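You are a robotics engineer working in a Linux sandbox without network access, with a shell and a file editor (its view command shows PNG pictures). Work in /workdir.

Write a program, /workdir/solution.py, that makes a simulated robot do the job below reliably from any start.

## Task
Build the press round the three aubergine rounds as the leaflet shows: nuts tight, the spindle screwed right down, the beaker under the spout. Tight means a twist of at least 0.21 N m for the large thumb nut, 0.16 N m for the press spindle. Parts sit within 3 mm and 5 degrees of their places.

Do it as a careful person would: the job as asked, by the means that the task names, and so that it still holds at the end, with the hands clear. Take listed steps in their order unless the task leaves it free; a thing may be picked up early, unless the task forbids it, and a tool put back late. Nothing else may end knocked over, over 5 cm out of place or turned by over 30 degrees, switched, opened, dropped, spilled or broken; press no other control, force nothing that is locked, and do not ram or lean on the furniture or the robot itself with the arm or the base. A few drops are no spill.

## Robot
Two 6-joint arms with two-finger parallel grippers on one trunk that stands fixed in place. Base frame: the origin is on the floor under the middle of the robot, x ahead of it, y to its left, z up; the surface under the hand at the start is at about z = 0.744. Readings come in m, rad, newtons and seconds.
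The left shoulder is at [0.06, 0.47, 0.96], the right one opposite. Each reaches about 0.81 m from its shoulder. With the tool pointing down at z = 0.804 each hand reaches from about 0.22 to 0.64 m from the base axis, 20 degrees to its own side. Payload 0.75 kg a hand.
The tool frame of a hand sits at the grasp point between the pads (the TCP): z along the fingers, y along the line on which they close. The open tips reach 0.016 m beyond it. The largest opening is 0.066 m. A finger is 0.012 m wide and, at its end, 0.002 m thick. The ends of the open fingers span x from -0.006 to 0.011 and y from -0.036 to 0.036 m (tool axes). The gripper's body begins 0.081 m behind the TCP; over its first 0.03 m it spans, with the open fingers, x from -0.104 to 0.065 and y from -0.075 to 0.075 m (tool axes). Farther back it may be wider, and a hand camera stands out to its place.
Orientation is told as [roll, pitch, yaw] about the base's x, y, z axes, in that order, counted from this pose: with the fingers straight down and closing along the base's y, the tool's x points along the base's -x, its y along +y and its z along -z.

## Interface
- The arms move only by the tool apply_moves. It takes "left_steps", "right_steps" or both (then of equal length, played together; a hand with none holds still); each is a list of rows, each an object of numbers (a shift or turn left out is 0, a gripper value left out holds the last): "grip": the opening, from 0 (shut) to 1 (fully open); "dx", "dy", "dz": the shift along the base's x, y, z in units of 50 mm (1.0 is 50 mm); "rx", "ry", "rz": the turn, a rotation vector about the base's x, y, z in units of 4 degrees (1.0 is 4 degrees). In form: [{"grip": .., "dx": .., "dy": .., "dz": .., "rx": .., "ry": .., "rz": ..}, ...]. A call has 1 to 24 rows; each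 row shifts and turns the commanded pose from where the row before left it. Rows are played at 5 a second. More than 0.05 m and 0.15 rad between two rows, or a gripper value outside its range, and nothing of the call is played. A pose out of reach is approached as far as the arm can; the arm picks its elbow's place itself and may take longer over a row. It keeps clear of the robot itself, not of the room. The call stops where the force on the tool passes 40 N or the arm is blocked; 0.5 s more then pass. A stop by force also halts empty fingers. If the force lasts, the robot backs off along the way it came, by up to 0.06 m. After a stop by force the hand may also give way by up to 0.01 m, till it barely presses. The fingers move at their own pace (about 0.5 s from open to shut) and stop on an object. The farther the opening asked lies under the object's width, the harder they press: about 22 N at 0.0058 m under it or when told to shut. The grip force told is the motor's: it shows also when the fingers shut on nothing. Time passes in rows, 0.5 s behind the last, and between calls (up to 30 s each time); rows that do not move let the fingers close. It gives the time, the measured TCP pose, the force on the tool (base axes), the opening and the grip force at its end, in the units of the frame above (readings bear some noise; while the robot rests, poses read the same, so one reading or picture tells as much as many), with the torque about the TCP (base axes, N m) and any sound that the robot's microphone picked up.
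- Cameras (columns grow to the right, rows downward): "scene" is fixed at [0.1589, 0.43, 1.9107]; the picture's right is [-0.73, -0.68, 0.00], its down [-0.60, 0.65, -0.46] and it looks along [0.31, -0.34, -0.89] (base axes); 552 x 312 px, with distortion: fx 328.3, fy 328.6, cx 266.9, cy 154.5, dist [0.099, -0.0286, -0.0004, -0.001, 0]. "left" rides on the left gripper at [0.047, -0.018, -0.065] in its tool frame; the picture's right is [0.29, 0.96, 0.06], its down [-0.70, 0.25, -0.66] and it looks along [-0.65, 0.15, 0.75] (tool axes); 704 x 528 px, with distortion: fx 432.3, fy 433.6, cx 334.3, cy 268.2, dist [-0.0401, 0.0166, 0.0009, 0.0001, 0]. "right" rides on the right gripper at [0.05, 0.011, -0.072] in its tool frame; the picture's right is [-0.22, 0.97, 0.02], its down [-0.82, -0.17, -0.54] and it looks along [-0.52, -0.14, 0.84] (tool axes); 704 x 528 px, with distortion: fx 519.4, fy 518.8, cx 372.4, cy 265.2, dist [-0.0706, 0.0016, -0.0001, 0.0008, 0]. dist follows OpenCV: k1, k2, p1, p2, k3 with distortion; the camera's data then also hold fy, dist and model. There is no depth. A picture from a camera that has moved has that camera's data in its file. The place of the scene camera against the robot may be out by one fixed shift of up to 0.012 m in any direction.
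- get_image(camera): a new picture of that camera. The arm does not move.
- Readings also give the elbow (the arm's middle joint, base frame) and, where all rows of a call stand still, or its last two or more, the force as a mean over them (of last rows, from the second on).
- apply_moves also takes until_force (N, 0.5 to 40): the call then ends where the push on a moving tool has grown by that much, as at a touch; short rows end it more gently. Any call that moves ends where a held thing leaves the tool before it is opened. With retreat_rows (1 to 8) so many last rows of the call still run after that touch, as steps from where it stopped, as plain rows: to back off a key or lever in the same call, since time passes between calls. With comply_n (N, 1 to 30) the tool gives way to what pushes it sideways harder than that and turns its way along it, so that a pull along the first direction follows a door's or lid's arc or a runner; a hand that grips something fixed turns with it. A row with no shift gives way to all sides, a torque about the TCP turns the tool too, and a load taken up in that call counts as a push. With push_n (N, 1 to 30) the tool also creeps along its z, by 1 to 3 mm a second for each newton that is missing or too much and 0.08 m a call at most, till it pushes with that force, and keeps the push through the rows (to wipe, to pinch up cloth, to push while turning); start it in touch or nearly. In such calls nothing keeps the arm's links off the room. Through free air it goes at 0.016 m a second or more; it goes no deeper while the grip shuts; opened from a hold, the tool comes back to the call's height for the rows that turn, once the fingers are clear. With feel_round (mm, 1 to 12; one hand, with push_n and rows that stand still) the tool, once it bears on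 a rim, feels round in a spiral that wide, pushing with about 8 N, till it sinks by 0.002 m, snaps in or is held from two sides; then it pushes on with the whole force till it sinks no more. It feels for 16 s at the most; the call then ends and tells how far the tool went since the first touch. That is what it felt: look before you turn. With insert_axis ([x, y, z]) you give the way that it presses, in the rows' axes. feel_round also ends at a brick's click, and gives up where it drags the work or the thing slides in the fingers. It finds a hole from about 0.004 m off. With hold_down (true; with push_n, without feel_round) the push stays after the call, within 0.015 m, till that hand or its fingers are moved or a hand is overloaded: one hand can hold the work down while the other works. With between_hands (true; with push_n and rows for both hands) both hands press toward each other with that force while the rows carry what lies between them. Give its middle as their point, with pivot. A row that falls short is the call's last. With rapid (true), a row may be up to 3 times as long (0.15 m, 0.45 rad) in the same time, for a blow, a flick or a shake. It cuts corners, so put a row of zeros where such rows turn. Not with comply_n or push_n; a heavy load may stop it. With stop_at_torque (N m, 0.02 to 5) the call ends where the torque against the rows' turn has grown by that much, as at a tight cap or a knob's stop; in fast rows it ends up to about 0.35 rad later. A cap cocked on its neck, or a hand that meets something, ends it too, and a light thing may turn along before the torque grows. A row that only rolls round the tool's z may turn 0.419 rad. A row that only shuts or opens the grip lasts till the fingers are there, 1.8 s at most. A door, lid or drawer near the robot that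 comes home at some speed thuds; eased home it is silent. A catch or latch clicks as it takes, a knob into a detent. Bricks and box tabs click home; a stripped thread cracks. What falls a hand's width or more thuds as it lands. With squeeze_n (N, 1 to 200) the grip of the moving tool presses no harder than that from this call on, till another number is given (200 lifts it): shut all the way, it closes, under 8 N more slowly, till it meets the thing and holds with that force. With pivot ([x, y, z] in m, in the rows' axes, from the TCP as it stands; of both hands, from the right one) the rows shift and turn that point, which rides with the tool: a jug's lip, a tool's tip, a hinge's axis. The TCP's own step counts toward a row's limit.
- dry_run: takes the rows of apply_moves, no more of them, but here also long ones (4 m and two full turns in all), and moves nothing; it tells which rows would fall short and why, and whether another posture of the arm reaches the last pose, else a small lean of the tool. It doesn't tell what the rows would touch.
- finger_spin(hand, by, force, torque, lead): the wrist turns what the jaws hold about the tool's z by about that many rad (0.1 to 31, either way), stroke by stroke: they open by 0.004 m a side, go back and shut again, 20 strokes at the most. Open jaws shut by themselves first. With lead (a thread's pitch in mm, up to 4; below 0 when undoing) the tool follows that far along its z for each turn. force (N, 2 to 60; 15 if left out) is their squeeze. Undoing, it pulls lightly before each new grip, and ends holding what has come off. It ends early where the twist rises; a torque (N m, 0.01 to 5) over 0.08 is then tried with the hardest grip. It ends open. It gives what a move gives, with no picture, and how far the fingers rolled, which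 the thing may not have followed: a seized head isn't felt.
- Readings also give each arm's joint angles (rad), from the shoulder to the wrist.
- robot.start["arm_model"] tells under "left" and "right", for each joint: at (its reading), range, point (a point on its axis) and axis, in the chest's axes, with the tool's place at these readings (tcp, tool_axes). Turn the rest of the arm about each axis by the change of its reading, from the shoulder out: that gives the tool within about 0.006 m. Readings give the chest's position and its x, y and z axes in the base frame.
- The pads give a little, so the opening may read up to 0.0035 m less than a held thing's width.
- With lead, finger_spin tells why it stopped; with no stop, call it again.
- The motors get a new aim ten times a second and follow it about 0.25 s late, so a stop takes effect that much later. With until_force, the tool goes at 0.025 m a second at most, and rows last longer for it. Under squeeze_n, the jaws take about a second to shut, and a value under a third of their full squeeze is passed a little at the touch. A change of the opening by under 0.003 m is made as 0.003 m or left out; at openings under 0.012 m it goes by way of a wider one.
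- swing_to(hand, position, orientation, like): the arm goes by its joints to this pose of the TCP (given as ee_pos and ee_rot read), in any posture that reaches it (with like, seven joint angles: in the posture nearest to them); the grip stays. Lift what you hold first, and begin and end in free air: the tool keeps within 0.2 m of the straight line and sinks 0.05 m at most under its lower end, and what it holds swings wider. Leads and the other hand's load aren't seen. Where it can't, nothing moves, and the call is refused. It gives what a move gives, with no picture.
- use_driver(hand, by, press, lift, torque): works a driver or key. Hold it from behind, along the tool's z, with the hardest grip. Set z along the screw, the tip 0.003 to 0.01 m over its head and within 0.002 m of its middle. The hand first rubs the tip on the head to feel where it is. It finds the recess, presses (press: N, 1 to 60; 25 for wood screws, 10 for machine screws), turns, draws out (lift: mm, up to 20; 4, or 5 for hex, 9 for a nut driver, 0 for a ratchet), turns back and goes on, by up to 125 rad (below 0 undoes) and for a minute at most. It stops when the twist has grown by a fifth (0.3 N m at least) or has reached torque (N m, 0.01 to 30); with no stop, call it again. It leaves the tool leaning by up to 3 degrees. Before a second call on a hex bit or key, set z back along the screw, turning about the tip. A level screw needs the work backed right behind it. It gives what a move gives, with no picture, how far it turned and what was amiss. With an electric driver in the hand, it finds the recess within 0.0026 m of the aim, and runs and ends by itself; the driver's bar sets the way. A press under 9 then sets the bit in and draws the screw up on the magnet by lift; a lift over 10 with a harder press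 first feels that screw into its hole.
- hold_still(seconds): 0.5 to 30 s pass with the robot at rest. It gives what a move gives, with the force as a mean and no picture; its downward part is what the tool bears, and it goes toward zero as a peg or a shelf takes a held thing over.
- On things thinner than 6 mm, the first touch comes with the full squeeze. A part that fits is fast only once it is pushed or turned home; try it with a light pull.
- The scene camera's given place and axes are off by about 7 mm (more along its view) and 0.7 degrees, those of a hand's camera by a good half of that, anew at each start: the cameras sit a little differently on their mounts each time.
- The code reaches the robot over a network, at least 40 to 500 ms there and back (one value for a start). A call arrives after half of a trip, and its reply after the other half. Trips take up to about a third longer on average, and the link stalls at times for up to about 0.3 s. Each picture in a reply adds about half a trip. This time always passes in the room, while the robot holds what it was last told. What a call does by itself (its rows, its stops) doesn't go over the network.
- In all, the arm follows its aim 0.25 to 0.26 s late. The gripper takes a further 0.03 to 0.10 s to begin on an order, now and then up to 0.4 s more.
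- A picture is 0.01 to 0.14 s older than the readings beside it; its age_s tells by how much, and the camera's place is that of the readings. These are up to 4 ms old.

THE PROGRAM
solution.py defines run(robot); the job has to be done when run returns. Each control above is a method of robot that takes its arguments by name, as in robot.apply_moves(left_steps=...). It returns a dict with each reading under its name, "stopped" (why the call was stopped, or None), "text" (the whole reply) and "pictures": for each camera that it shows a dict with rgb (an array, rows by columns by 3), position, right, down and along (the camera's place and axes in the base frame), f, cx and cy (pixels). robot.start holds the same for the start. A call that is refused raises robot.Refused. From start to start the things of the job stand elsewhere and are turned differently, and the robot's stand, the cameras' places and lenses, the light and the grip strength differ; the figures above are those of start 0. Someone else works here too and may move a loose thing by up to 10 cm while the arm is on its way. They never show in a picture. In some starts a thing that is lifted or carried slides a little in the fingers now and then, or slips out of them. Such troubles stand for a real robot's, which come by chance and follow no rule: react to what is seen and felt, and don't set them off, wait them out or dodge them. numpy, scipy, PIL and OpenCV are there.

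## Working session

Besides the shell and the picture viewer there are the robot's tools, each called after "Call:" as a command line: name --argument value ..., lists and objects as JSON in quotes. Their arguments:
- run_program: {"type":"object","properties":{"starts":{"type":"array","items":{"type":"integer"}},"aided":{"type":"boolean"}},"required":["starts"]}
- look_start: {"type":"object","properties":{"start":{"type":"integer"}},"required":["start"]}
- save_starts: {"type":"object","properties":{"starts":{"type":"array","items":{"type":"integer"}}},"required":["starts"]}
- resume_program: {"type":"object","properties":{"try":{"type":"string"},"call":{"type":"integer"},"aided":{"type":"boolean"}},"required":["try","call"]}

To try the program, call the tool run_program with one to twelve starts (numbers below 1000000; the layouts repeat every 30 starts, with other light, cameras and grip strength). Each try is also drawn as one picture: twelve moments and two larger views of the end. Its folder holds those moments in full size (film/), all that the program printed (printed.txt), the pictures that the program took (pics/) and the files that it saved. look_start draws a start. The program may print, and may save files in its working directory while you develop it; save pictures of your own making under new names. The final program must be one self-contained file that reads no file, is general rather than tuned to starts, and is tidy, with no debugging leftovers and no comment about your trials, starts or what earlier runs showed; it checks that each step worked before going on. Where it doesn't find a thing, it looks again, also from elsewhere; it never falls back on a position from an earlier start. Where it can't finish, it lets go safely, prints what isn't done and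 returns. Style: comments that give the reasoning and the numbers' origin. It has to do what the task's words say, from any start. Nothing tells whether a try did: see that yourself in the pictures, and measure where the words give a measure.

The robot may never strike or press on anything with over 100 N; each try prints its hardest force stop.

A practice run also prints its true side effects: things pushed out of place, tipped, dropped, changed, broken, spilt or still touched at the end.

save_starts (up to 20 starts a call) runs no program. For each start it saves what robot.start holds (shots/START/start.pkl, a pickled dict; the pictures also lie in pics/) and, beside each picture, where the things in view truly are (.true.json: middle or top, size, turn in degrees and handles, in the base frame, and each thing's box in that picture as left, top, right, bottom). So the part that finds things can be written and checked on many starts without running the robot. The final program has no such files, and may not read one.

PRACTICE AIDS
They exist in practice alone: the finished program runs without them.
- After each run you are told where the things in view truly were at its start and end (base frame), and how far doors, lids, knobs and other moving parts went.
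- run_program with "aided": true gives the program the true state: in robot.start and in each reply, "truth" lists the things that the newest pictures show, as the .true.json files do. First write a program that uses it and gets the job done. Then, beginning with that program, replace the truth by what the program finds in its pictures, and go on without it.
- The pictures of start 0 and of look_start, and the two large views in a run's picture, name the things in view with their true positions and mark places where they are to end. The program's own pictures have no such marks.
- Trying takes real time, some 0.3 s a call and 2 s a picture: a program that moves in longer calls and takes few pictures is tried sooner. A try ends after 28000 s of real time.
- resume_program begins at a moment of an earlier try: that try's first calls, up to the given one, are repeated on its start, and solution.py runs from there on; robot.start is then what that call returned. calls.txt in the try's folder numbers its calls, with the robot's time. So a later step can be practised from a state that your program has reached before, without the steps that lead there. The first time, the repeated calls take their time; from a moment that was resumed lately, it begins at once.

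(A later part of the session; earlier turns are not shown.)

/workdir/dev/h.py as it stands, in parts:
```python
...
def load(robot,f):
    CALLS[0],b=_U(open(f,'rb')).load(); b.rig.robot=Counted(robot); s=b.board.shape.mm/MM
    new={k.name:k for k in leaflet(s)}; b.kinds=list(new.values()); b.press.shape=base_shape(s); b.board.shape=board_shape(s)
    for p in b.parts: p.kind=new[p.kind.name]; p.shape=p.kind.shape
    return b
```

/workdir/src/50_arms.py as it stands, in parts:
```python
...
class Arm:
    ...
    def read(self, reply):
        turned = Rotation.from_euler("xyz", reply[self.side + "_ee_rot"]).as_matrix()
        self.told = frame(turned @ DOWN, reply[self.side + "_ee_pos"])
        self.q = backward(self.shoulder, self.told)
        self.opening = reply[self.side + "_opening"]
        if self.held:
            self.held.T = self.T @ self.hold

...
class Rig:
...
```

```bash
cd /workdir && cat src/80* src/90* dev/h.py dev/r1.py
```

```text
# ---------------------------------------------------------------- taking and placing

def way_out(T):
    """The steepest direction in which the fingers slide off what lies between them."""
    return unit(UP - T[2, 1] * T[:3, 1])


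class Handler(Bench):
    def go(self, arm, T, step=0.012, **how):
        if not arm.go(T, step, **how):
            raise Mishap(f"the {arm.side} arm was stopped")

    def hover(self, arm, T, within=1.8 * MM):
        for _ in range(4):
            miss = gap(arm.T, T)
            if norm(miss[:3]) + 0.05 * norm(miss[3:]) < within:
                break
            self.go(arm, T)

    def follow_part(self, pictures, part, spread):
        """Fit a part's pose. It has mostly stirred very little, but now and then a lot. Tells how well it shows."""
        others, before, fits = self.around(part.middle), part.T, []
        for wider, tries in ((1, 1500), (3, 4000), (8, 8000)):
            part.T = before
            fits.append((match(pictures, part, wider * spread, others, tries) - 0.03 * np.log(wider), part.T))
            if fits[-1][0] > 0.55:
                break
        score, part.T = max(fits, key=lambda fit: fit[0])
        note("followed", part.kind.name, [fit[0] for fit in fits], gap(part.T, before) * 1000, show=(pictures, [part, self.press], others))
        return score

    def locate(self, arm, part, then=None):
        """Look at a loose part from close by."""
        size, rocks = part.kind.radius, part.kind.rocks / 3
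        pictures = self.inspect(arm, part.sample(), [0.19 + 0.6 * size, 0.13 + 0.8 * size], 62 * DEG, part, then)
        spread = doubt((2, 2, 0.7), (rocks, rocks, 3), lever=part.T[:3, 3] - part.middle)
        if self.follow_part(pictures, part, spread) < 0.3:
            raise Lost(part)
        self.settle(part)

    def spots(self, part, heights):
        """Poses on the free table before the board in which the part could be set down, to be taken anew."""
        kind, spots = part.kind, []
        for (x, y), rest in itertools.product(((0.27, 0.1), (0.27, -0.1), (0.3, 0.27), (0.3, -0.27)), kind.steady):
            yaws = np.arange(0, max(kind.period(rest) - 0.01, 0.01), np.pi / 4)
            spots += [shift(x, y, self.table) @ turn(UP, yaw) @ rest for yaw in yaws]
        spots = np.array(spots)
        return spots[heights.clearance(shift(z=13 * MM) @ spots, kind.points) >= 12]

    def plan(self, part, place, arms=None):
        kind, heights = part.kind, self.heights(part)
        goal = self.press.T @ place @ shift(kind.aside * (kind.entry is None), 0, kind.drop)
        leg = first_leg(self.rig.arms, part, goal, kind.clear - place[2, 3] - kind.drop, heights, self.spots(part, heights))
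        return leg

    def pick(self, part, leg):
        arm, grasp = leg.arm, leg.grasp
        out = way_out(leg.pose)
        above = shift(*25 * MM * out) @ leg.pose
        arm.grip(grasp.opening(5) * MM)
        self.move(arm, above)
        self.hover(arm, above, 2.5 * MM)
        note("plan", part.kind.name, arm.side, leg.cost, grasp.width * 1000, grasp.tool[:3, 2], leg.pose[:3, 2], leg.spot is not None)
        glance, seen = [arm.look()], Body(part.shape, part.T)
        others = [body for body in self.around(part.middle) if body is not part]
        search(glance, seen, doubt(1, 0.5), others, 400)
        score, count = agreement(glance, seen, others)
        note("glance", score, count)
        if count > 15 and score < 0.15:
            raise Lost(part)
        self.go(arm, leg.pose, 0.007, touching=True)
        if norm(gap(arm.T, leg.pose)[:3]) > 1.6 * MM:
            arm.learn_lag(0.1)
            self.go(arm, leg.pose, touching=True)
        note("at grasp", gap(arm.T, leg.pose) * 1000)
        arm.grip(0, squeeze_n=part.kind.squeeze)
        note("gripped", arm.opening * 1000, grasp.width * 1000, gap(arm.T, leg.pose) * 1000)
        arm.held, arm.hold = part, inv(grasp.tool)
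        self.go(arm, shift(z=25 * MM) @ leg.pose, 0.008)
        self.check_grip(arm, grasp.width)

    def check_grip(self, arm, width):
        if not max(width - 4.5 * MM, 0.6 * MM) < arm.opening < width + 4.5 * MM:
            raise Mishap(f"the {arm.held.kind.name} is not in the fingers")

    def measure(self, arm, at_press=True):
        """See how the held part sits, with the other hand's camera from two sides and with its own."""
        part = arm.held
        points = part.sample()
        # The picture has to show what lies just under the part, too.
        points = np.r_[points, points[np.argsort(points[:, 2])[:4]] - 3 * MM * UP]
        pictures = self.inspect(arm.other, points, [0.16 + part.kind.radius] * 2, 35 * DEG, part) + [arm.look()]
        if at_press:
            self.register(pictures)
        spread = doubt((1.3, 0.9, 1.3), (1, 2, 1), arm.T, part.T[:3, 3] - put(arm.T, PAD))
        if self.follow_part(pictures, part, spread) < 0.25:
            raise Mishap(f"the {part.kind.name} is not seen in the fingers")
        arm.hold = inv(arm.T) @ part.T

    def best_turn(self, arm, goal, rise):
        """Of the poses that are as good as the goal, the one that the hand can best bring the part to."""
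        goals = goal @ arm.held.kind.likes
        opening = min(round(arm.opening / MM) + 5, 66)
        cost = strain(arm, goals @ inv(arm.hold), opening, self.heights(arm.held), rise)
        return cost.min(), arm.held.kind.likes[cost.argmin()]

    def release(self, arm, spare=3.5 * MM):
        arm.grip(min(arm.opening + 2 * spare, WIDEST), squeeze_n=200)
        part, arm.held = arm.held, None
        arm.go(shift(*25 * MM * way_out(arm.T)) @ arm.T, 0.008)
        return part

    def set_down(self, arm, spot):
        goal = spot @ self.best_turn(arm, spot, 0.025)[1]
        self.move(arm, shift(z=0.03) @ goal @ inv(arm.hold))
        self.measure(arm, at_press=False)
        self.park(arm.other)
        self.go(arm, shift(z=6 * MM) @ goal @ inv(arm.hold))
        self.go(arm, shift(z=-0.7 * MM) @ goal @ inv(arm.hold), 0.003, touching=True)
        self.release(arm, 6 * MM)

    def insert(self, arm, place):
        kind = arm.held.kind
        clear = kind.clear - place[2, 3]
        like = self.best_turn(arm, self.press.T @ place @ shift(kind.aside * (kind.entry is None), 0, kind.drop), clear - kind.drop)[1]

        def tool(height, aside=0.0):
            return self.press.T @ place @ shift(aside, 0, height) @ like @ inv(arm.hold)

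        self.move(arm, tool(clear, kind.aside))
        self.measure(arm)
        low = (kind.entry - place[2, 3] if kind.entry else 0) + 4 * MM
        self.hover(arm, tool(clear, kind.aside))
        self.go(arm, tool(low, kind.aside), 0.016)
        if kind.entry:
            if clear - low > 0.012:
                self.hover(arm, tool(low), 2.5 * MM)
                self.measure(arm)
            if kind.twist:
                return self.screw(arm, place, tool(low - 4 * MM))
            self.peck(arm, tool(low - 4 * MM))
        else:
            self.hover(arm, tool(low), 1.3 * MM)
        self.go(arm, tool(kind.drop - 0.5 * MM), 0.01, touching=True)
        note("placed", gap(arm.T, tool(kind.drop)) * 1000)
        self.release(arm)

    def peck(self, arm, mouth):
        """Dab the part down round the pose at which it meets its fit, till it goes in.

        Each dab lands a little off at random; where it was held up, the fit can't be, and the next goes
        where it is now likeliest.
        """
        grid = np.moveaxis(np.mgrid[-4:4.1:0.2, -4:4.1:0.2], 0, -1) * MM
        belief, drift = (1 + (norm(grid) / MM) ** 2) ** -2, np.zeros(2)
        for _ in range(14):
            chance = cv2.GaussianBlur(belief, (0, 0), 3)
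            aim = grid[np.unravel_index(chance.argmax(), chance.shape)]
            poses = [shift(*aim - drift, z * MM) @ mouth for z in (4, 4, 2, 0.5, -1, -3, -5, -5)]
            if not arm.follow(list(arm.joints(np.array(poses))), touching=True):
                raise Mishap(f"the {arm.side} arm was stopped")
            landed = put(arm.T @ arm.hold, np.zeros(3)) - put(mouth @ arm.hold, np.zeros(3))
            note("peck", aim * 1000, landed * 1000, self.rig.reply[arm.side + "_contact_force"])
            if landed[2] < -3 * MM:
                return
            belief *= 1 - 0.85 * np.exp(-(norm(grid - landed[:2]) / (0.6 * MM)) ** 2)
            drift += 0.35 * (landed[:2] - aim)
        raise Mishap(f"the {arm.held.kind.name} does not go in")

    def find_press(self, arm, slide):
        points = put(self.press.T, np.array([(*p, z) for p in ngon(6, 68) for z in (12, 74)]) * self.press.shape.mm)
        self.register(self.inspect(arm, points, [0.25, 0.25], 55 * DEG), slide)

    def press_offset(self):
        """How far the press stands before its own place."""
        return -put(inv(self.board.T), self.press.T[:3, 3])[0]

    def handhold(self, arm, point, headings, step):
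        """The cost and the tool pose of the best grip on a point of the press (mm), to slide it by a step."""
        toward, lean = (grid.ravel() * DEG for grid in np.meshgrid(headings, np.arange(20, 76, 5)))
        R = leaned(heading(self.press.T[:3, 0]) + toward, lean)
        poses = frames(R, put(self.press.T, np.multiply(point, self.press.shape.mm)) - R @ PAD)
        cost = strain(arm, poses, 30, self.heights(), 0.02) + strain(arm, shift(*step) @ poses, 30, Heights([], 0), 0)
        cost += np.cos(toward)      # from the side, a finger gets behind what it pulls
        return cost.min(), poses[cost.argmin()]

    def slide_press(self, grips, step):
        for arm, pose in grips.items():
            arm.grip(30 * MM)
            self.move(arm, pose @ shift(z=-0.04))
            self.hover(arm, pose, 2.5 * MM)
        for arm in grips:
            arm.grip(0, squeeze_n=200)
        starts, done = {arm: arm.T for arm in grips}, 0 * step
        # The soft arms trail their load: ask for that much more, and then take the strain off.
        for more, pace in ((1, 0.006), (2, 1), (0, 1)):
            aim = done + more * (step - done)
            self.rig.play({arm: arm.line(shift(*aim) @ T, pace) for arm, T in starts.items()}, touching=True)
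            done = np.mean([gap(arm.T, T)[:3] for arm, T in starts.items()], 0) * [1, 1, 0]
            note("slid", done * 1000, step * 1000, [(self.rig.reply[arm.side + "_contact_force"], arm.opening) for arm in grips])
            if self.rig.reply["stopped"]:
                break
        self.set_press(shift(*done) @ self.press.T)
        for arm in grips:
            arm.grip(36 * MM)
        self.rig.play({arm: arm.line(arm.T @ shift(z=-0.05), 0.015) for arm in grips})
        self.park(arm.other)
        self.find_press(arm, 8)

    def pull_press(self, offset):
        """Draw the press forward by its posts: the hands can't reach between them where it stands."""
        for _ in range(3):
            step = (self.press_offset() - offset) * self.board.T[:3, 0]
            if norm(step) < 8 * MM:
                return
            grips = {}
            for arm in self.rig.arms:
                headings = -arm.sign * np.arange(30, 71, 10)
                # The grip is tried just before the post, since the heights know no way round it.
                before = np.array([0, arm.sign * POST_Y, 105]) - 18 * about(2, headings[2] * DEG)[:, 0]
                pose = self.handhold(arm, before, headings, step)[1]
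                grips[arm] = frame(pose[:3, :3], put(self.press.T, np.multiply([0, arm.sign * POST_Y, 100], self.press.shape.mm)))
                note("pull", arm.side, pose[:3, 2], leeway(arm.joints(grips[arm])))
            self.slide_press(grips, step)

    def push_press(self):
        """Push the press back to where it stood, holding it by its spout."""
        for _ in range(3):
            step = (self.board.T - self.press.T)[:3, 3] * [1, 1, 0]
            if norm(step) < 25 * MM:
                return
            step -= 15 * MM * unit(step)
            grips = {arm: self.handhold(arm, (-74, 0, 52), [0], step) for arm in self.rig.arms}
            arm = min(grips, key=lambda arm: grips[arm][0])
            note("push", arm.side, grips[arm][0], grips[arm][1][:3, 2])
            self.park(arm.other)
            self.slide_press({arm: grips[arm][1]}, step)
        raise Mishap("the press does not slide back")
# ---------------------------------------------------------------- the job

class Builder(Handler):
    def order(self, kind):
        """Staves get in each other's way: the one that is easiest with all others there comes last, and so on."""
        if len(kind.places) < 4:
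            return kind.places
        left, order = [Part(kind, self.press.T @ place) for place in kind.places], []
        own = np.array([grasp.cost for grasp in kind.grasps])

        def cost(part):
            heights = self.heights(part, left)
            rise = kind.clear - kind.places[0][2, 3] - kind.drop
            return min((grip_costs(arm, kind, shift(z=kind.drop) @ part.T, heights, 2.5, rise)[0] + 2 * own).min()
                       + REGRIP * (arm.side != kind.side) for arm in self.rig.arms)

        while left:
            easiest = min(left, key=cost)
            left.remove(easiest)
            order.insert(0, inv(self.press.T) @ easiest.T)
        return order

    def check(self, arm, part, place):
        """Whether the part is seen to sit in its place."""
        kind = part.kind
        part.T = self.press.T @ place
        pictures = self.inspect(arm, part.sample(), [0.17 + kind.radius] * 2, 40 * DEG, part)
        self.register(pictures)
        part.T = self.press.T @ place
        if self.follow_part(pictures, part, doubt((1, 1, 2.5), 0.8, lever=part.T[:3, 3] - part.middle)) < 0.25:
            raise Lost(part)
        off, askew = kind.misfit(part.T, self.press.T @ place)
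        note("checked", off * 1000, askew / DEG)
        return off < 2.6 * MM and askew < 4 * DEG

    def fetch(self, kind, place):
        """Get a part of this kind into a hand that can fit it."""
        loose = [part for part in self.parts if part.kind is kind and part.place is None]
        if not loose:
            self.hunt(kind, put(self.board.T, [0.12, 0.35 if kind.side == "left" else -0.3, 0]))
            loose = self.parts[-1:]
        # One that has come to lie in the press is in the way of any other.
        strays = [part for part in loose if norm((part.middle - self.press.T[:3, 3])[:2]) < 0.1]
        legs = {part: self.plan(part, place) for part in strays or loose}
        part = min(legs, key=lambda part: legs[part].cost)
        leg = legs[part]
        for _ in range(4):
            self.park(leg.arm.other)
            self.locate(leg.arm, part, leg.pose)
            leg = self.plan(part, place)
            if leg.cost > HOPELESS:
                raise Mishap(f"no hand can take the {kind.name} to its place")
            self.park(leg.arm.other)
            self.pick(part, leg)
            if leg.spot is None:
                return leg.arm
            self.set_down(leg.arm, leg.spot)
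            leg = self.plan(part, place)
        raise Mishap(f"the {kind.name} does not come into a good grip")

    def fit(self, kind, place):
        arm = self.fetch(kind, place)
        part = arm.held
        self.insert(arm, place)
        self.park(arm)
        if not self.check(arm.other, part, place):
            raise Mishap(f"the {kind.name} does not sit in its place")
        part.place = place

    def recover(self, lost):
        """Get the hands empty and clear, and find what has gone astray."""
        for arm in self.rig.arms:
            part = arm.held
            if part and arm.opening < 1.2 * MM:
                lost, arm.held = part, None
            elif part:
                top = max(self.press.T[2, 3] + part.kind.clear - put(part.T, part.kind.points)[:, 2].min(), 0)
                if norm((part.middle - self.press.T[:3, 3])[:2]) < 0.1:
                    arm.go(shift(z=top) @ arm.T, touching=True)
                self.park(arm.other)
                spots = self.spots(part, self.heights(part))
                self.set_down(arm, min(spots, key=lambda spot: self.best_turn(arm, spot, 0.025)[0]))
        if lost in self.parts:
            self.parts.remove(lost)
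        for arm in self.rig.arms:
            self.park(arm)
        if lost:
            self.hunt(lost.kind, lost.middle)

    def persist(self, step, *arguments):
        trouble = None
        for _ in range(4):
            try:
                if trouble:
                    self.recover(getattr(trouble, "part", None))
                return step(*arguments)
            except Mishap as mishap:
                note("MISHAP", mishap, traceback.format_exc().split("\n")[-6:-3])
                trouble = mishap
        raise trouble
# ---- dev harness
import pickle,time,traceback,os
LOG=open('log.txt','w'); CALLS=[0]; T0=time.time(); SHOWN=[0]
np.set_printoptions(precision=2,suppress=True,linewidth=250)
def _f(a):
    if isinstance(a,(float,np.floating)): return f'{a:.3f}'
    if isinstance(a,list) and a and isinstance(a[0],(float,np.floating)): return str(np.array(a))
    return str(a)
def note(*a,show=None):
    tag=''
    if show:
        pics,bodies,others=show; ims=[]
        for p in pics:
            im=(255*(p.rgb[...,::-1]/255.)**.8).astype(np.uint8).copy()
            for b in bodies:
                o=Outline(p,b,[*bodies,*others])
                if not len(o.pixels): continue
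                off,w=p.nearest_edges(o.pixels,o.normals,3)
                for u,of,ww in zip(o.pixels,off,w): cv2.circle(im,tuple(np.round(u*8).astype(int)),5,(0,255,0) if ww>0 and abs(of)<1 else (255,100,0),-1,cv2.LINE_AA,3)
            ims.append(im[::-1,::-1])
        tag=f'v{CALLS[0]:04d}.jpg'; cv2.imwrite(tag,np.hstack(ims),[1,88])
    print(f'{CALLS[0]} {time.time()-T0:.0f}s',*map(_f,a),tag,file=LOG,flush=True)
TRACE=open('trace.txt','w')
def trace(arm,path,touching,through):
    r=arm.rig.reply
    print(CALLS[0],f"{r['clock']:.0f}",arm.side[0],len(path),'T' if touching else 'F',int(through),gap(arm.T,arm.true_pose(path[-1]))*1000,'dq',(arm.q-path[-1])*1000,'way',arm.way.astype(int),'q',arm.q,'F',r[arm.side+'_contact_force'],r[arm.side+'_torque'],f'{arm.opening*1000:.1f}',file=TRACE,flush=True)
class Counted:
    def __init__(s,r): s.r=r; s.start=r.start; s.Refused=r.Refused
    def __getattr__(s,k):
        if k.startswith('__'): raise AttributeError(k)
        def f(**a):
            out=getattr(s.r,k)(**a); CALLS[0]+=1
            if out.get('stopped'): note('STOP',out['stopped'])
            t=out.get('text','')
            for l in t.split('\n'):
                if 'sound' in l.lower() or 'heard' in l.lower(): note('SOUND',l[:200])
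            if out.get('truth'):
                for t in out['truth']: print(CALLS[0],t,file=TR,flush=True)
            return out
        return f
    def __reduce__(s): return (int,(0,))
TR=open('truth.txt','w')
class _P(pickle.Pickler):
    def persistent_id(s,o):
        if isinstance(o,type) and globals().get(o.__name__) is o and o.__module__==Body.__module__: return o.__name__
class _U(pickle.Unpickler):
    def persistent_load(s,k): return globals()[k]
def save(b,name):
    _P(open(f'cp_{name}.pkl','wb')).dump((CALLS[0],b)); note('CHECKPOINT',name)
def load(robot,f):
    CALLS[0],b=_U(open(f,'rb')).load(); b.rig.robot=Counted(robot); s=b.board.shape.mm/MM
    new={k.name:k for k in leaflet(s)}; b.kinds=list(new.values()); b.press.shape=base_shape(s); b.board.shape=board_shape(s)
    for p in b.parts: p.kind=new[p.kind.name]; p.shape=p.kind.shape
    return b
def screw(self,arm,place,mouth):
    part=arm.held; axis=self.press.T@place; ob=arm.other
    def pose(a,z): return axis@turn(UP,a*DEG)@shift(z=z*MM)@inv(axis)@mouth
    ok=lambda a: leeway(arm.joints(pose(a,4)))>0.01
    A=[0,0]
        while abs(A[i])<45 and ok(A[i]+15*s): A[i]+=15*s
    if (A[0]-A[1])%30: A[0]-=15
    def log(w,a,pic=False):
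        r=self.rig.reply
        note(w,gap(arm.T,pose(a,0))*1000,r[arm.side+'_contact_force'],r[arm.side+'_torque'],arm.opening*1000,show=([ob.look()],[self.press],self.parts) if pic else None)
    def run(L,**k): arm.follow([arm.joints(pose(a,z)) for a,z in L],**k)
    note('range',A)
    run([(a,4) for a in np.linspace(0,A[0],8)]); self.hover(arm,pose(A[0],4),1.0*MM)
    run([(A[0],z) for z in (3,2,1,0,-1,-3,-5,-5)],touching=True); log('down',A[0],1)
    for k in range(8):
        z=gap(arm.T,mouth)[2]/MM
        run([(a,z-3) for a in np.linspace(A[0],A[1],14)],touching=True); log('turned',A[1],k in(0,3,7))
        z=gap(arm.T,mouth)[2]/MM; w=arm.opening
        if k in (0,4):
            run([(A[1],z+d) for d in (0,2,4,4)],touching=True); log('pulled',A[1])
            run([(A[1],z+d) for d in (2,0,-2,-2)],touching=True); log('pushed',A[1])
        arm.grip(w+8*MM); arm.held=None
        run([(a,z) for a in np.linspace(A[1],A[0],14)]); log('back',A[0],k==0)
        arm.grip(0)
    raise RuntimeError('experiment over')
Handler.screw=screw
def run(robot):
    b=Builder(Rig(Counted(robot)))
    try:
        b.survey(); save(b,'survey')
        b.pull_press(90*b.press.shape.mm); save(b,'slid')
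        for k in b.kinds[:7]:
            for i,pl in enumerate(b.order(k)):
                b.persist(b.fit,k,pl); save(b,k.name.split()[-1]+str(i))
    except Exception as e:
        note(traceback.format_exc()); print(repr(e)); save(b,'end')
```

```bash
cd /workdir && cat dev/ed.py dev/d.py dev/q2.py; cat dev/lg.sh dev/tr.sh; python - <<'P'
import pickle,numpy as np
exec(open('dev/d.py').read())
M=[]
for n in range(30):
    s=pickle.load(open(f'shots/{n}/start.pkl','rb'))
    class R: start=s
    r=Rig(R())
    M+=[a.told_mount[:3,3]*1000 for a in r.arms]
M=np.array(M);print(M.min(0),M.max(0),M.mean(0))
P
```

```text
def sub(f,a,b,n=1):
    import glob
    f=glob.glob(f'/workdir/src/{f}*')[0] if f[0].isdigit() else f
    s=open(f).read(); assert s.count(a)>=1,(f,a); assert n==0 or s.count(a)==n,(f,a,s.count(a)); open(f,'w').write(s.replace(a,b))
def fn(f,name,new):
    """replace def/class `name` (with decorators kept) by new text"""
    import glob,re
    f=glob.glob(f'/workdir/src/{f}*')[0] if f[0].isdigit() else f
    L=open(f).read().split('\n'); idx=[i for i,l in enumerate(L) if re.match(rf'\s*(def|class) {name}\b',l)]; assert len(idx)==1,(name,idx)
    i=idx[0]; ind=len(L[i])-len(L[i].lstrip()); j=i+1
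    while j<len(L) and (not L[j].strip() or len(L[j])-len(L[j].lstrip())>ind): j+=1
    while not L[j-1].strip(): j-=1
    new=new.strip('\n')
    if not new:
        while j<len(L) and not L[j].strip(): j+=1
    open(f,'w').write('\n'.join(L[:i]+([new] if new else [])+L[j:]))
# dev: load all of src into this namespace, plus drawing and shape fitting helpers
import glob,pickle,json,sys,time,os
for _f in sorted(glob.glob('/workdir/src/*.py')): exec(compile(open(_f).read(),_f,'exec'))
np.set_printoptions(precision=4,suppress=True,linewidth=200)
if os.path.exists('tmp/a.png'): os.remove('tmp/a.png')
def toolpose(r,h): return frame(Rotation.from_euler('xyz',r[h+'_ee_rot']).as_matrix()@np.diag([-1.,1,-1]),r[h+'_ee_pos'])
def draw(pic,bodies,z=2,pad=30,others=(),flip=True,text=None):
    im=cv2.resize(pic.rgb[...,::-1],None,fx=z,fy=z,interpolation=cv2.INTER_CUBIC); us=[np.zeros((0,2))]
    im=(255*(im/255.)**.75).astype(np.uint8)
    for b in bodies:
        o=Outline(pic,b,[*bodies,*others]); us.append(o.pixels)
        if not len(o.pixels): continue
        off,w=pic.nearest_edges(o.pixels,o.normals,3)
        for p,of,ww in zip(o.pixels,off,w): cv2.circle(im,tuple(np.round(((p+.5)*z-.5)*8).astype(int)),6,(0,255,0) if ww>0 and abs(of)<1 else (255,100,0),-1,cv2.LINE_AA,3)
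    u=np.vstack(us)
    if pad and len(u):
        a=np.maximum(u.min(0)-pad,0).astype(int)*z; b=(u.max(0)+pad).astype(int)*z; im=im[a[1]:b[1],a[0]:b[0]]
    im=im[::-1,::-1].copy() if flip else im
    return im
def mosaic(ims,cols,w,h,name='tmp/a.png',texts=None):
    o=np.zeros(((len(ims)+cols-1)//cols*h,cols*w,3),np.uint8)
    for k,i in enumerate(ims):
        z=min(w/i.shape[1],h/i.shape[0]); i=cv2.resize(i,(int(i.shape[1]*z),int(i.shape[0]*z)),interpolation=cv2.INTER_AREA if z<1 else cv2.INTER_CUBIC)
        if texts: cv2.putText(i,str(texts[k]),(3,13),0,.45,(0,255,255),1,cv2.LINE_AA)
        o[k//cols*h:k//cols*h+i.shape[0],k%cols*w:k%cols*w+i.shape[1]]=i
    cv2.imwrite(name,o)
_count=Shape.count
def shapefit(build,par,views,reaches,fixed=(),sig=3.,quiet=False):
    """views: (picture, body, prior T, doubt, build args, others); shape parameters (mm) are shared"""
    from types import SimpleNamespace as NS
    names=[k for k in par if k not in fixed]; p0=dict(par); m=len(names)
    for K in reaches:
        cache={}
        def shapes(args):
            if args not in cache:
                rec=[]; Shape.count=lambda s,l:(rec.append(_count(s,l)),rec[-1])[1]
                out=[build(NS(**par),*args)]
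                for k in names:
                    it=iter(rec); Shape.count=lambda s,l:next(it)
                    out.append(build(NS(**{**par,k:par[k]+.01}),*args))
                Shape.count=_count; cache[args]=out
            return cache[args]
        H=np.eye(m)/sig**2; g=np.array([p0[k]-par[k] for k in names])/sig**2; back=[]; good=[]
        for pics,b,T0,sp,args,others in views:
            sh=shapes(args); b.shape=sh[0]; L=[]
            for pic in (pics if isinstance(pics,list) else [pics]):
                o=Outline(pic,b,others)
                if len(o.points)<5: continue
                eye=put(inv(b.T),pic.eye); P=put(b.T,sh[0].edges(eye)[0])
                from scipy.spatial import cKDTree
                idx=cKDTree(P).query(o.points)[1]
                off,w=pic.nearest_edges(o.pixels,o.normals,K); good.append(np.mean((w>0)&(abs(off)<1)))
                w=w*o.weight/(1+(off/(K*.4))**2)**2
                A=np.array([((pic.pixels(put(b.T,a.edges(eye)[0][idx]))-o.pixels)*o.normals).sum(1)/.01 for a in sh[1:]]).reshape(m,len(idx)).T
                A[abs(A)>60]=0
                L.append((A,np.einsum('nkp,np->nk',pic.pixel_rates(o.points,b.T[:3,3]),o.normals),w,off))
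            if not L: continue
            A,B,w,off=map(np.concatenate,zip(*L))
            S=np.linalg.inv(sp@sp.T); Hb=np.linalg.inv(B.T@(B*w[:,None])+S); gb=B.T@(w*off)+S@gap(T0,b.T); C=A.T@(B*w[:,None])
            H+=A.T@(A*w[:,None])-C@Hb@C.T; g+=A.T@(w*off)-C@Hb@gb; back.append((b,Hb,gb,C))
        x=np.linalg.solve(H,g) if m else np.zeros(0)
        for j,k in enumerate(names): par[k]+=x[j]
        for b,Hb,gb,C in back: b.T=nudged(b.T,Hb@(gb-C.T@x))
    if m and not quiet:
        sd=np.sqrt(np.diag(np.linalg.inv(H))); print(', '.join(f'{k}={par[k]:.2f}'+(f'(~{sd[j]:.1f})' if sd[j]>.25 else '') for j,k in enumerate(names)))
    return np.array(good)
def mkpic(d):
    T=d['T']; p=Picture(dict(rgb=cv2.imdecode(d['png'],1),f=d['focal'][0],fy=d['focal'][1],cx=d['centre'][0],cy=d['centre'][1],dist=d['dist'],right=T[:3,0],down=T[:3,1],along=T[:3,2],position=T[:3,3]))
    p.cover(fingers_shape(d['opening']),d['tool']); p.side=d['side']; return p
def survey(n,run='014'):
    S=pickle.load(open(f'runs/{run}_start{n}/survey.pkl','rb')); S['P']=[mkpic(d) for d in S['pics']]; return S
def truth(n):
    out={}
    for f in glob.glob(f'shots/{n}/pics/*.true.json'):
        for t in json.load(open(f))['things']: out[(t['name'],tuple(t['centre']))]=t
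    return list(out.values())
def ortho(P,z,x=(.35,.85),y=(-.5,.65),res=.0007):
    G=np.stack(np.meshgrid(np.arange(x[1],x[0],-res),np.arange(y[1],y[0],-res),[z],indexing='ij'),-1)[:,:,0]
    out=np.zeros((*G.shape[:2],3),np.uint8); best=np.zeros(G.shape[:2])
    for p in P:
        u=p.pixels(G); w=unit(p.eye-G)[...,2]*p.free[p.cells(u)]; r=cv2.remap(p.rgb,u.astype(np.float32),None,cv2.INTER_LINEAR)
        m=w>best; out[m]=r[m]; best[m]=w[m]
    return out[...,::-1].copy()
def crops(P,pt,r,k=3,size=300):
    out=[]
    ring=np.array(pt)+r*.7*np.r_[np.eye(3),-np.eye(3),[[0,0,0]]]
    for p in sorted([p for p in P if p.shows(ring).sum()>=6],key=lambda p:norm(p.eye-pt)/p.K[0,0])[:k]:
        u=p.pixels(np.array(pt)); z=size/2/(r*p.K[0,0]/norm(p.eye-pt))
        im=cv2.warpAffine(p.rgb[...,::-1],np.array([[-z,0,size/2+z*u[0]],[0,-z,size/2+z*u[1]]]),(size,size),flags=cv2.INTER_CUBIC)
        out.append((255*(im/255.)**.7).astype(np.uint8))
    return out
def layout(n):
    T=truth(n); s=max([t['size'] for t in T if 'hoop' in t['name']][0])/.2
    r=sorted([t for t in T if 'round' in t['name']],key=lambda t:t['centre'][1])[0]
    R=turn(UP,(r['yaw']+90)*DEG); B=shift(*r['centre'][:2],r['foot_top_z'][0])@R@shift(.089*s,.357*s)
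    return s,B,T
def note(*a,show=None): print(*a)
class _U(pickle.Unpickler):
    def persistent_load(s,k): return globals()[k]
def cp(f):
    n,b=_U(open(f if f.endswith('pkl') else 'runs/%s/cp_%s.pkl'%tuple(f.split('/')),'rb')).load(); s=b.board.shape.mm/MM
    new={k.name:k for k in leaflet(s)}; b.kinds=list(new.values()); b.press.shape=base_shape(s); b.board.shape=board_shape(s)
    for p in b.parts: p.kind=new[p.kind.name]; p.shape=p.kind.shape
    return b
exec(open('dev/d.py').read())
from types import SimpleNamespace as NS
if len(sys.argv)==1:
    print('; '.join(f"{n}:{layout(n)[1][0,3]:.3f},{layout(n)[1][1,3]:.3f},{heading(layout(n)[1][:3,0])/DEG:.0f}" for n in range(30))); sys.exit()
pull=float(sys.argv[1])
for n in map(int,sys.argv[2:]):
    s,B,_=layout(n); rig=Rig(NS(start=pickle.load(open(f'shots/{n}/start.pkl','rb'))))
    K=leaflet(s); board=Body(board_shape(s),B); press=Body(base_shape(s),B@shift(-pull*s)); ground=board.T[2,3]-BOARD*s*MM; parts=[]; print('start',n,press.T[:2,3])
    for k in K:
        for pl in k.places:
            H=Heights([board,press]+parts,ground); g=press.T@shift(z=k.drop)@pl; rise=k.clear-pl[2,3]-k.drop; o=[]
            for a in rig.arms:
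                c,P=grip_costs(a,k,g,H,2.5,rise); c=c+2*np.array([x.cost for x in k.grasps]); i=c.argmin(); T=P[i]; G=k.grasps[i]
                o.append('-'.ljust(44) if c[i]>60 else f"{c[i]:4.1f} lean{np.degrees(np.arccos(-T[2,2])):3.0f} az{heading(T[:3,2])/DEG:4.0f} w{G.width/MM:2.0f} room{min(leeway(a.joints(T)),leeway(a.joints(shift(z=rise)@T))):.2f} {[float(H.clearance(T[None],p)[0]) for p in hand_points(G.opening(2.5))]}".ljust(44))
            if k.name[-3:] in('und','oop','ave','bar'): print(' ',k.name[-5:],*o)
            parts.append(Part(k,press.T@pl))
#!/bin/bash
# lg.sh run start [from to]
awk -v a=${3:-0} -v b=${4:-99999} '$1+0>=a && $1+0<=b' /workdir/runs/$1_start$2/log.txt | grep -v ' press \[' | cut -c1-170
#!/bin/bash
awk -v a=$3 -v b=$4 '$1+0>=a && $1+0<=b' /workdir/runs/$1_start$2/trace.txt | sed -E 's/ +/ /g; s/\[ /[/g; s/ \]/]/g'
[ 44.1724 -19.2909 -73.4979] [ 57.3502  20.4882 -63.4898] [ 51.0066   0.928  -69.7714]
```

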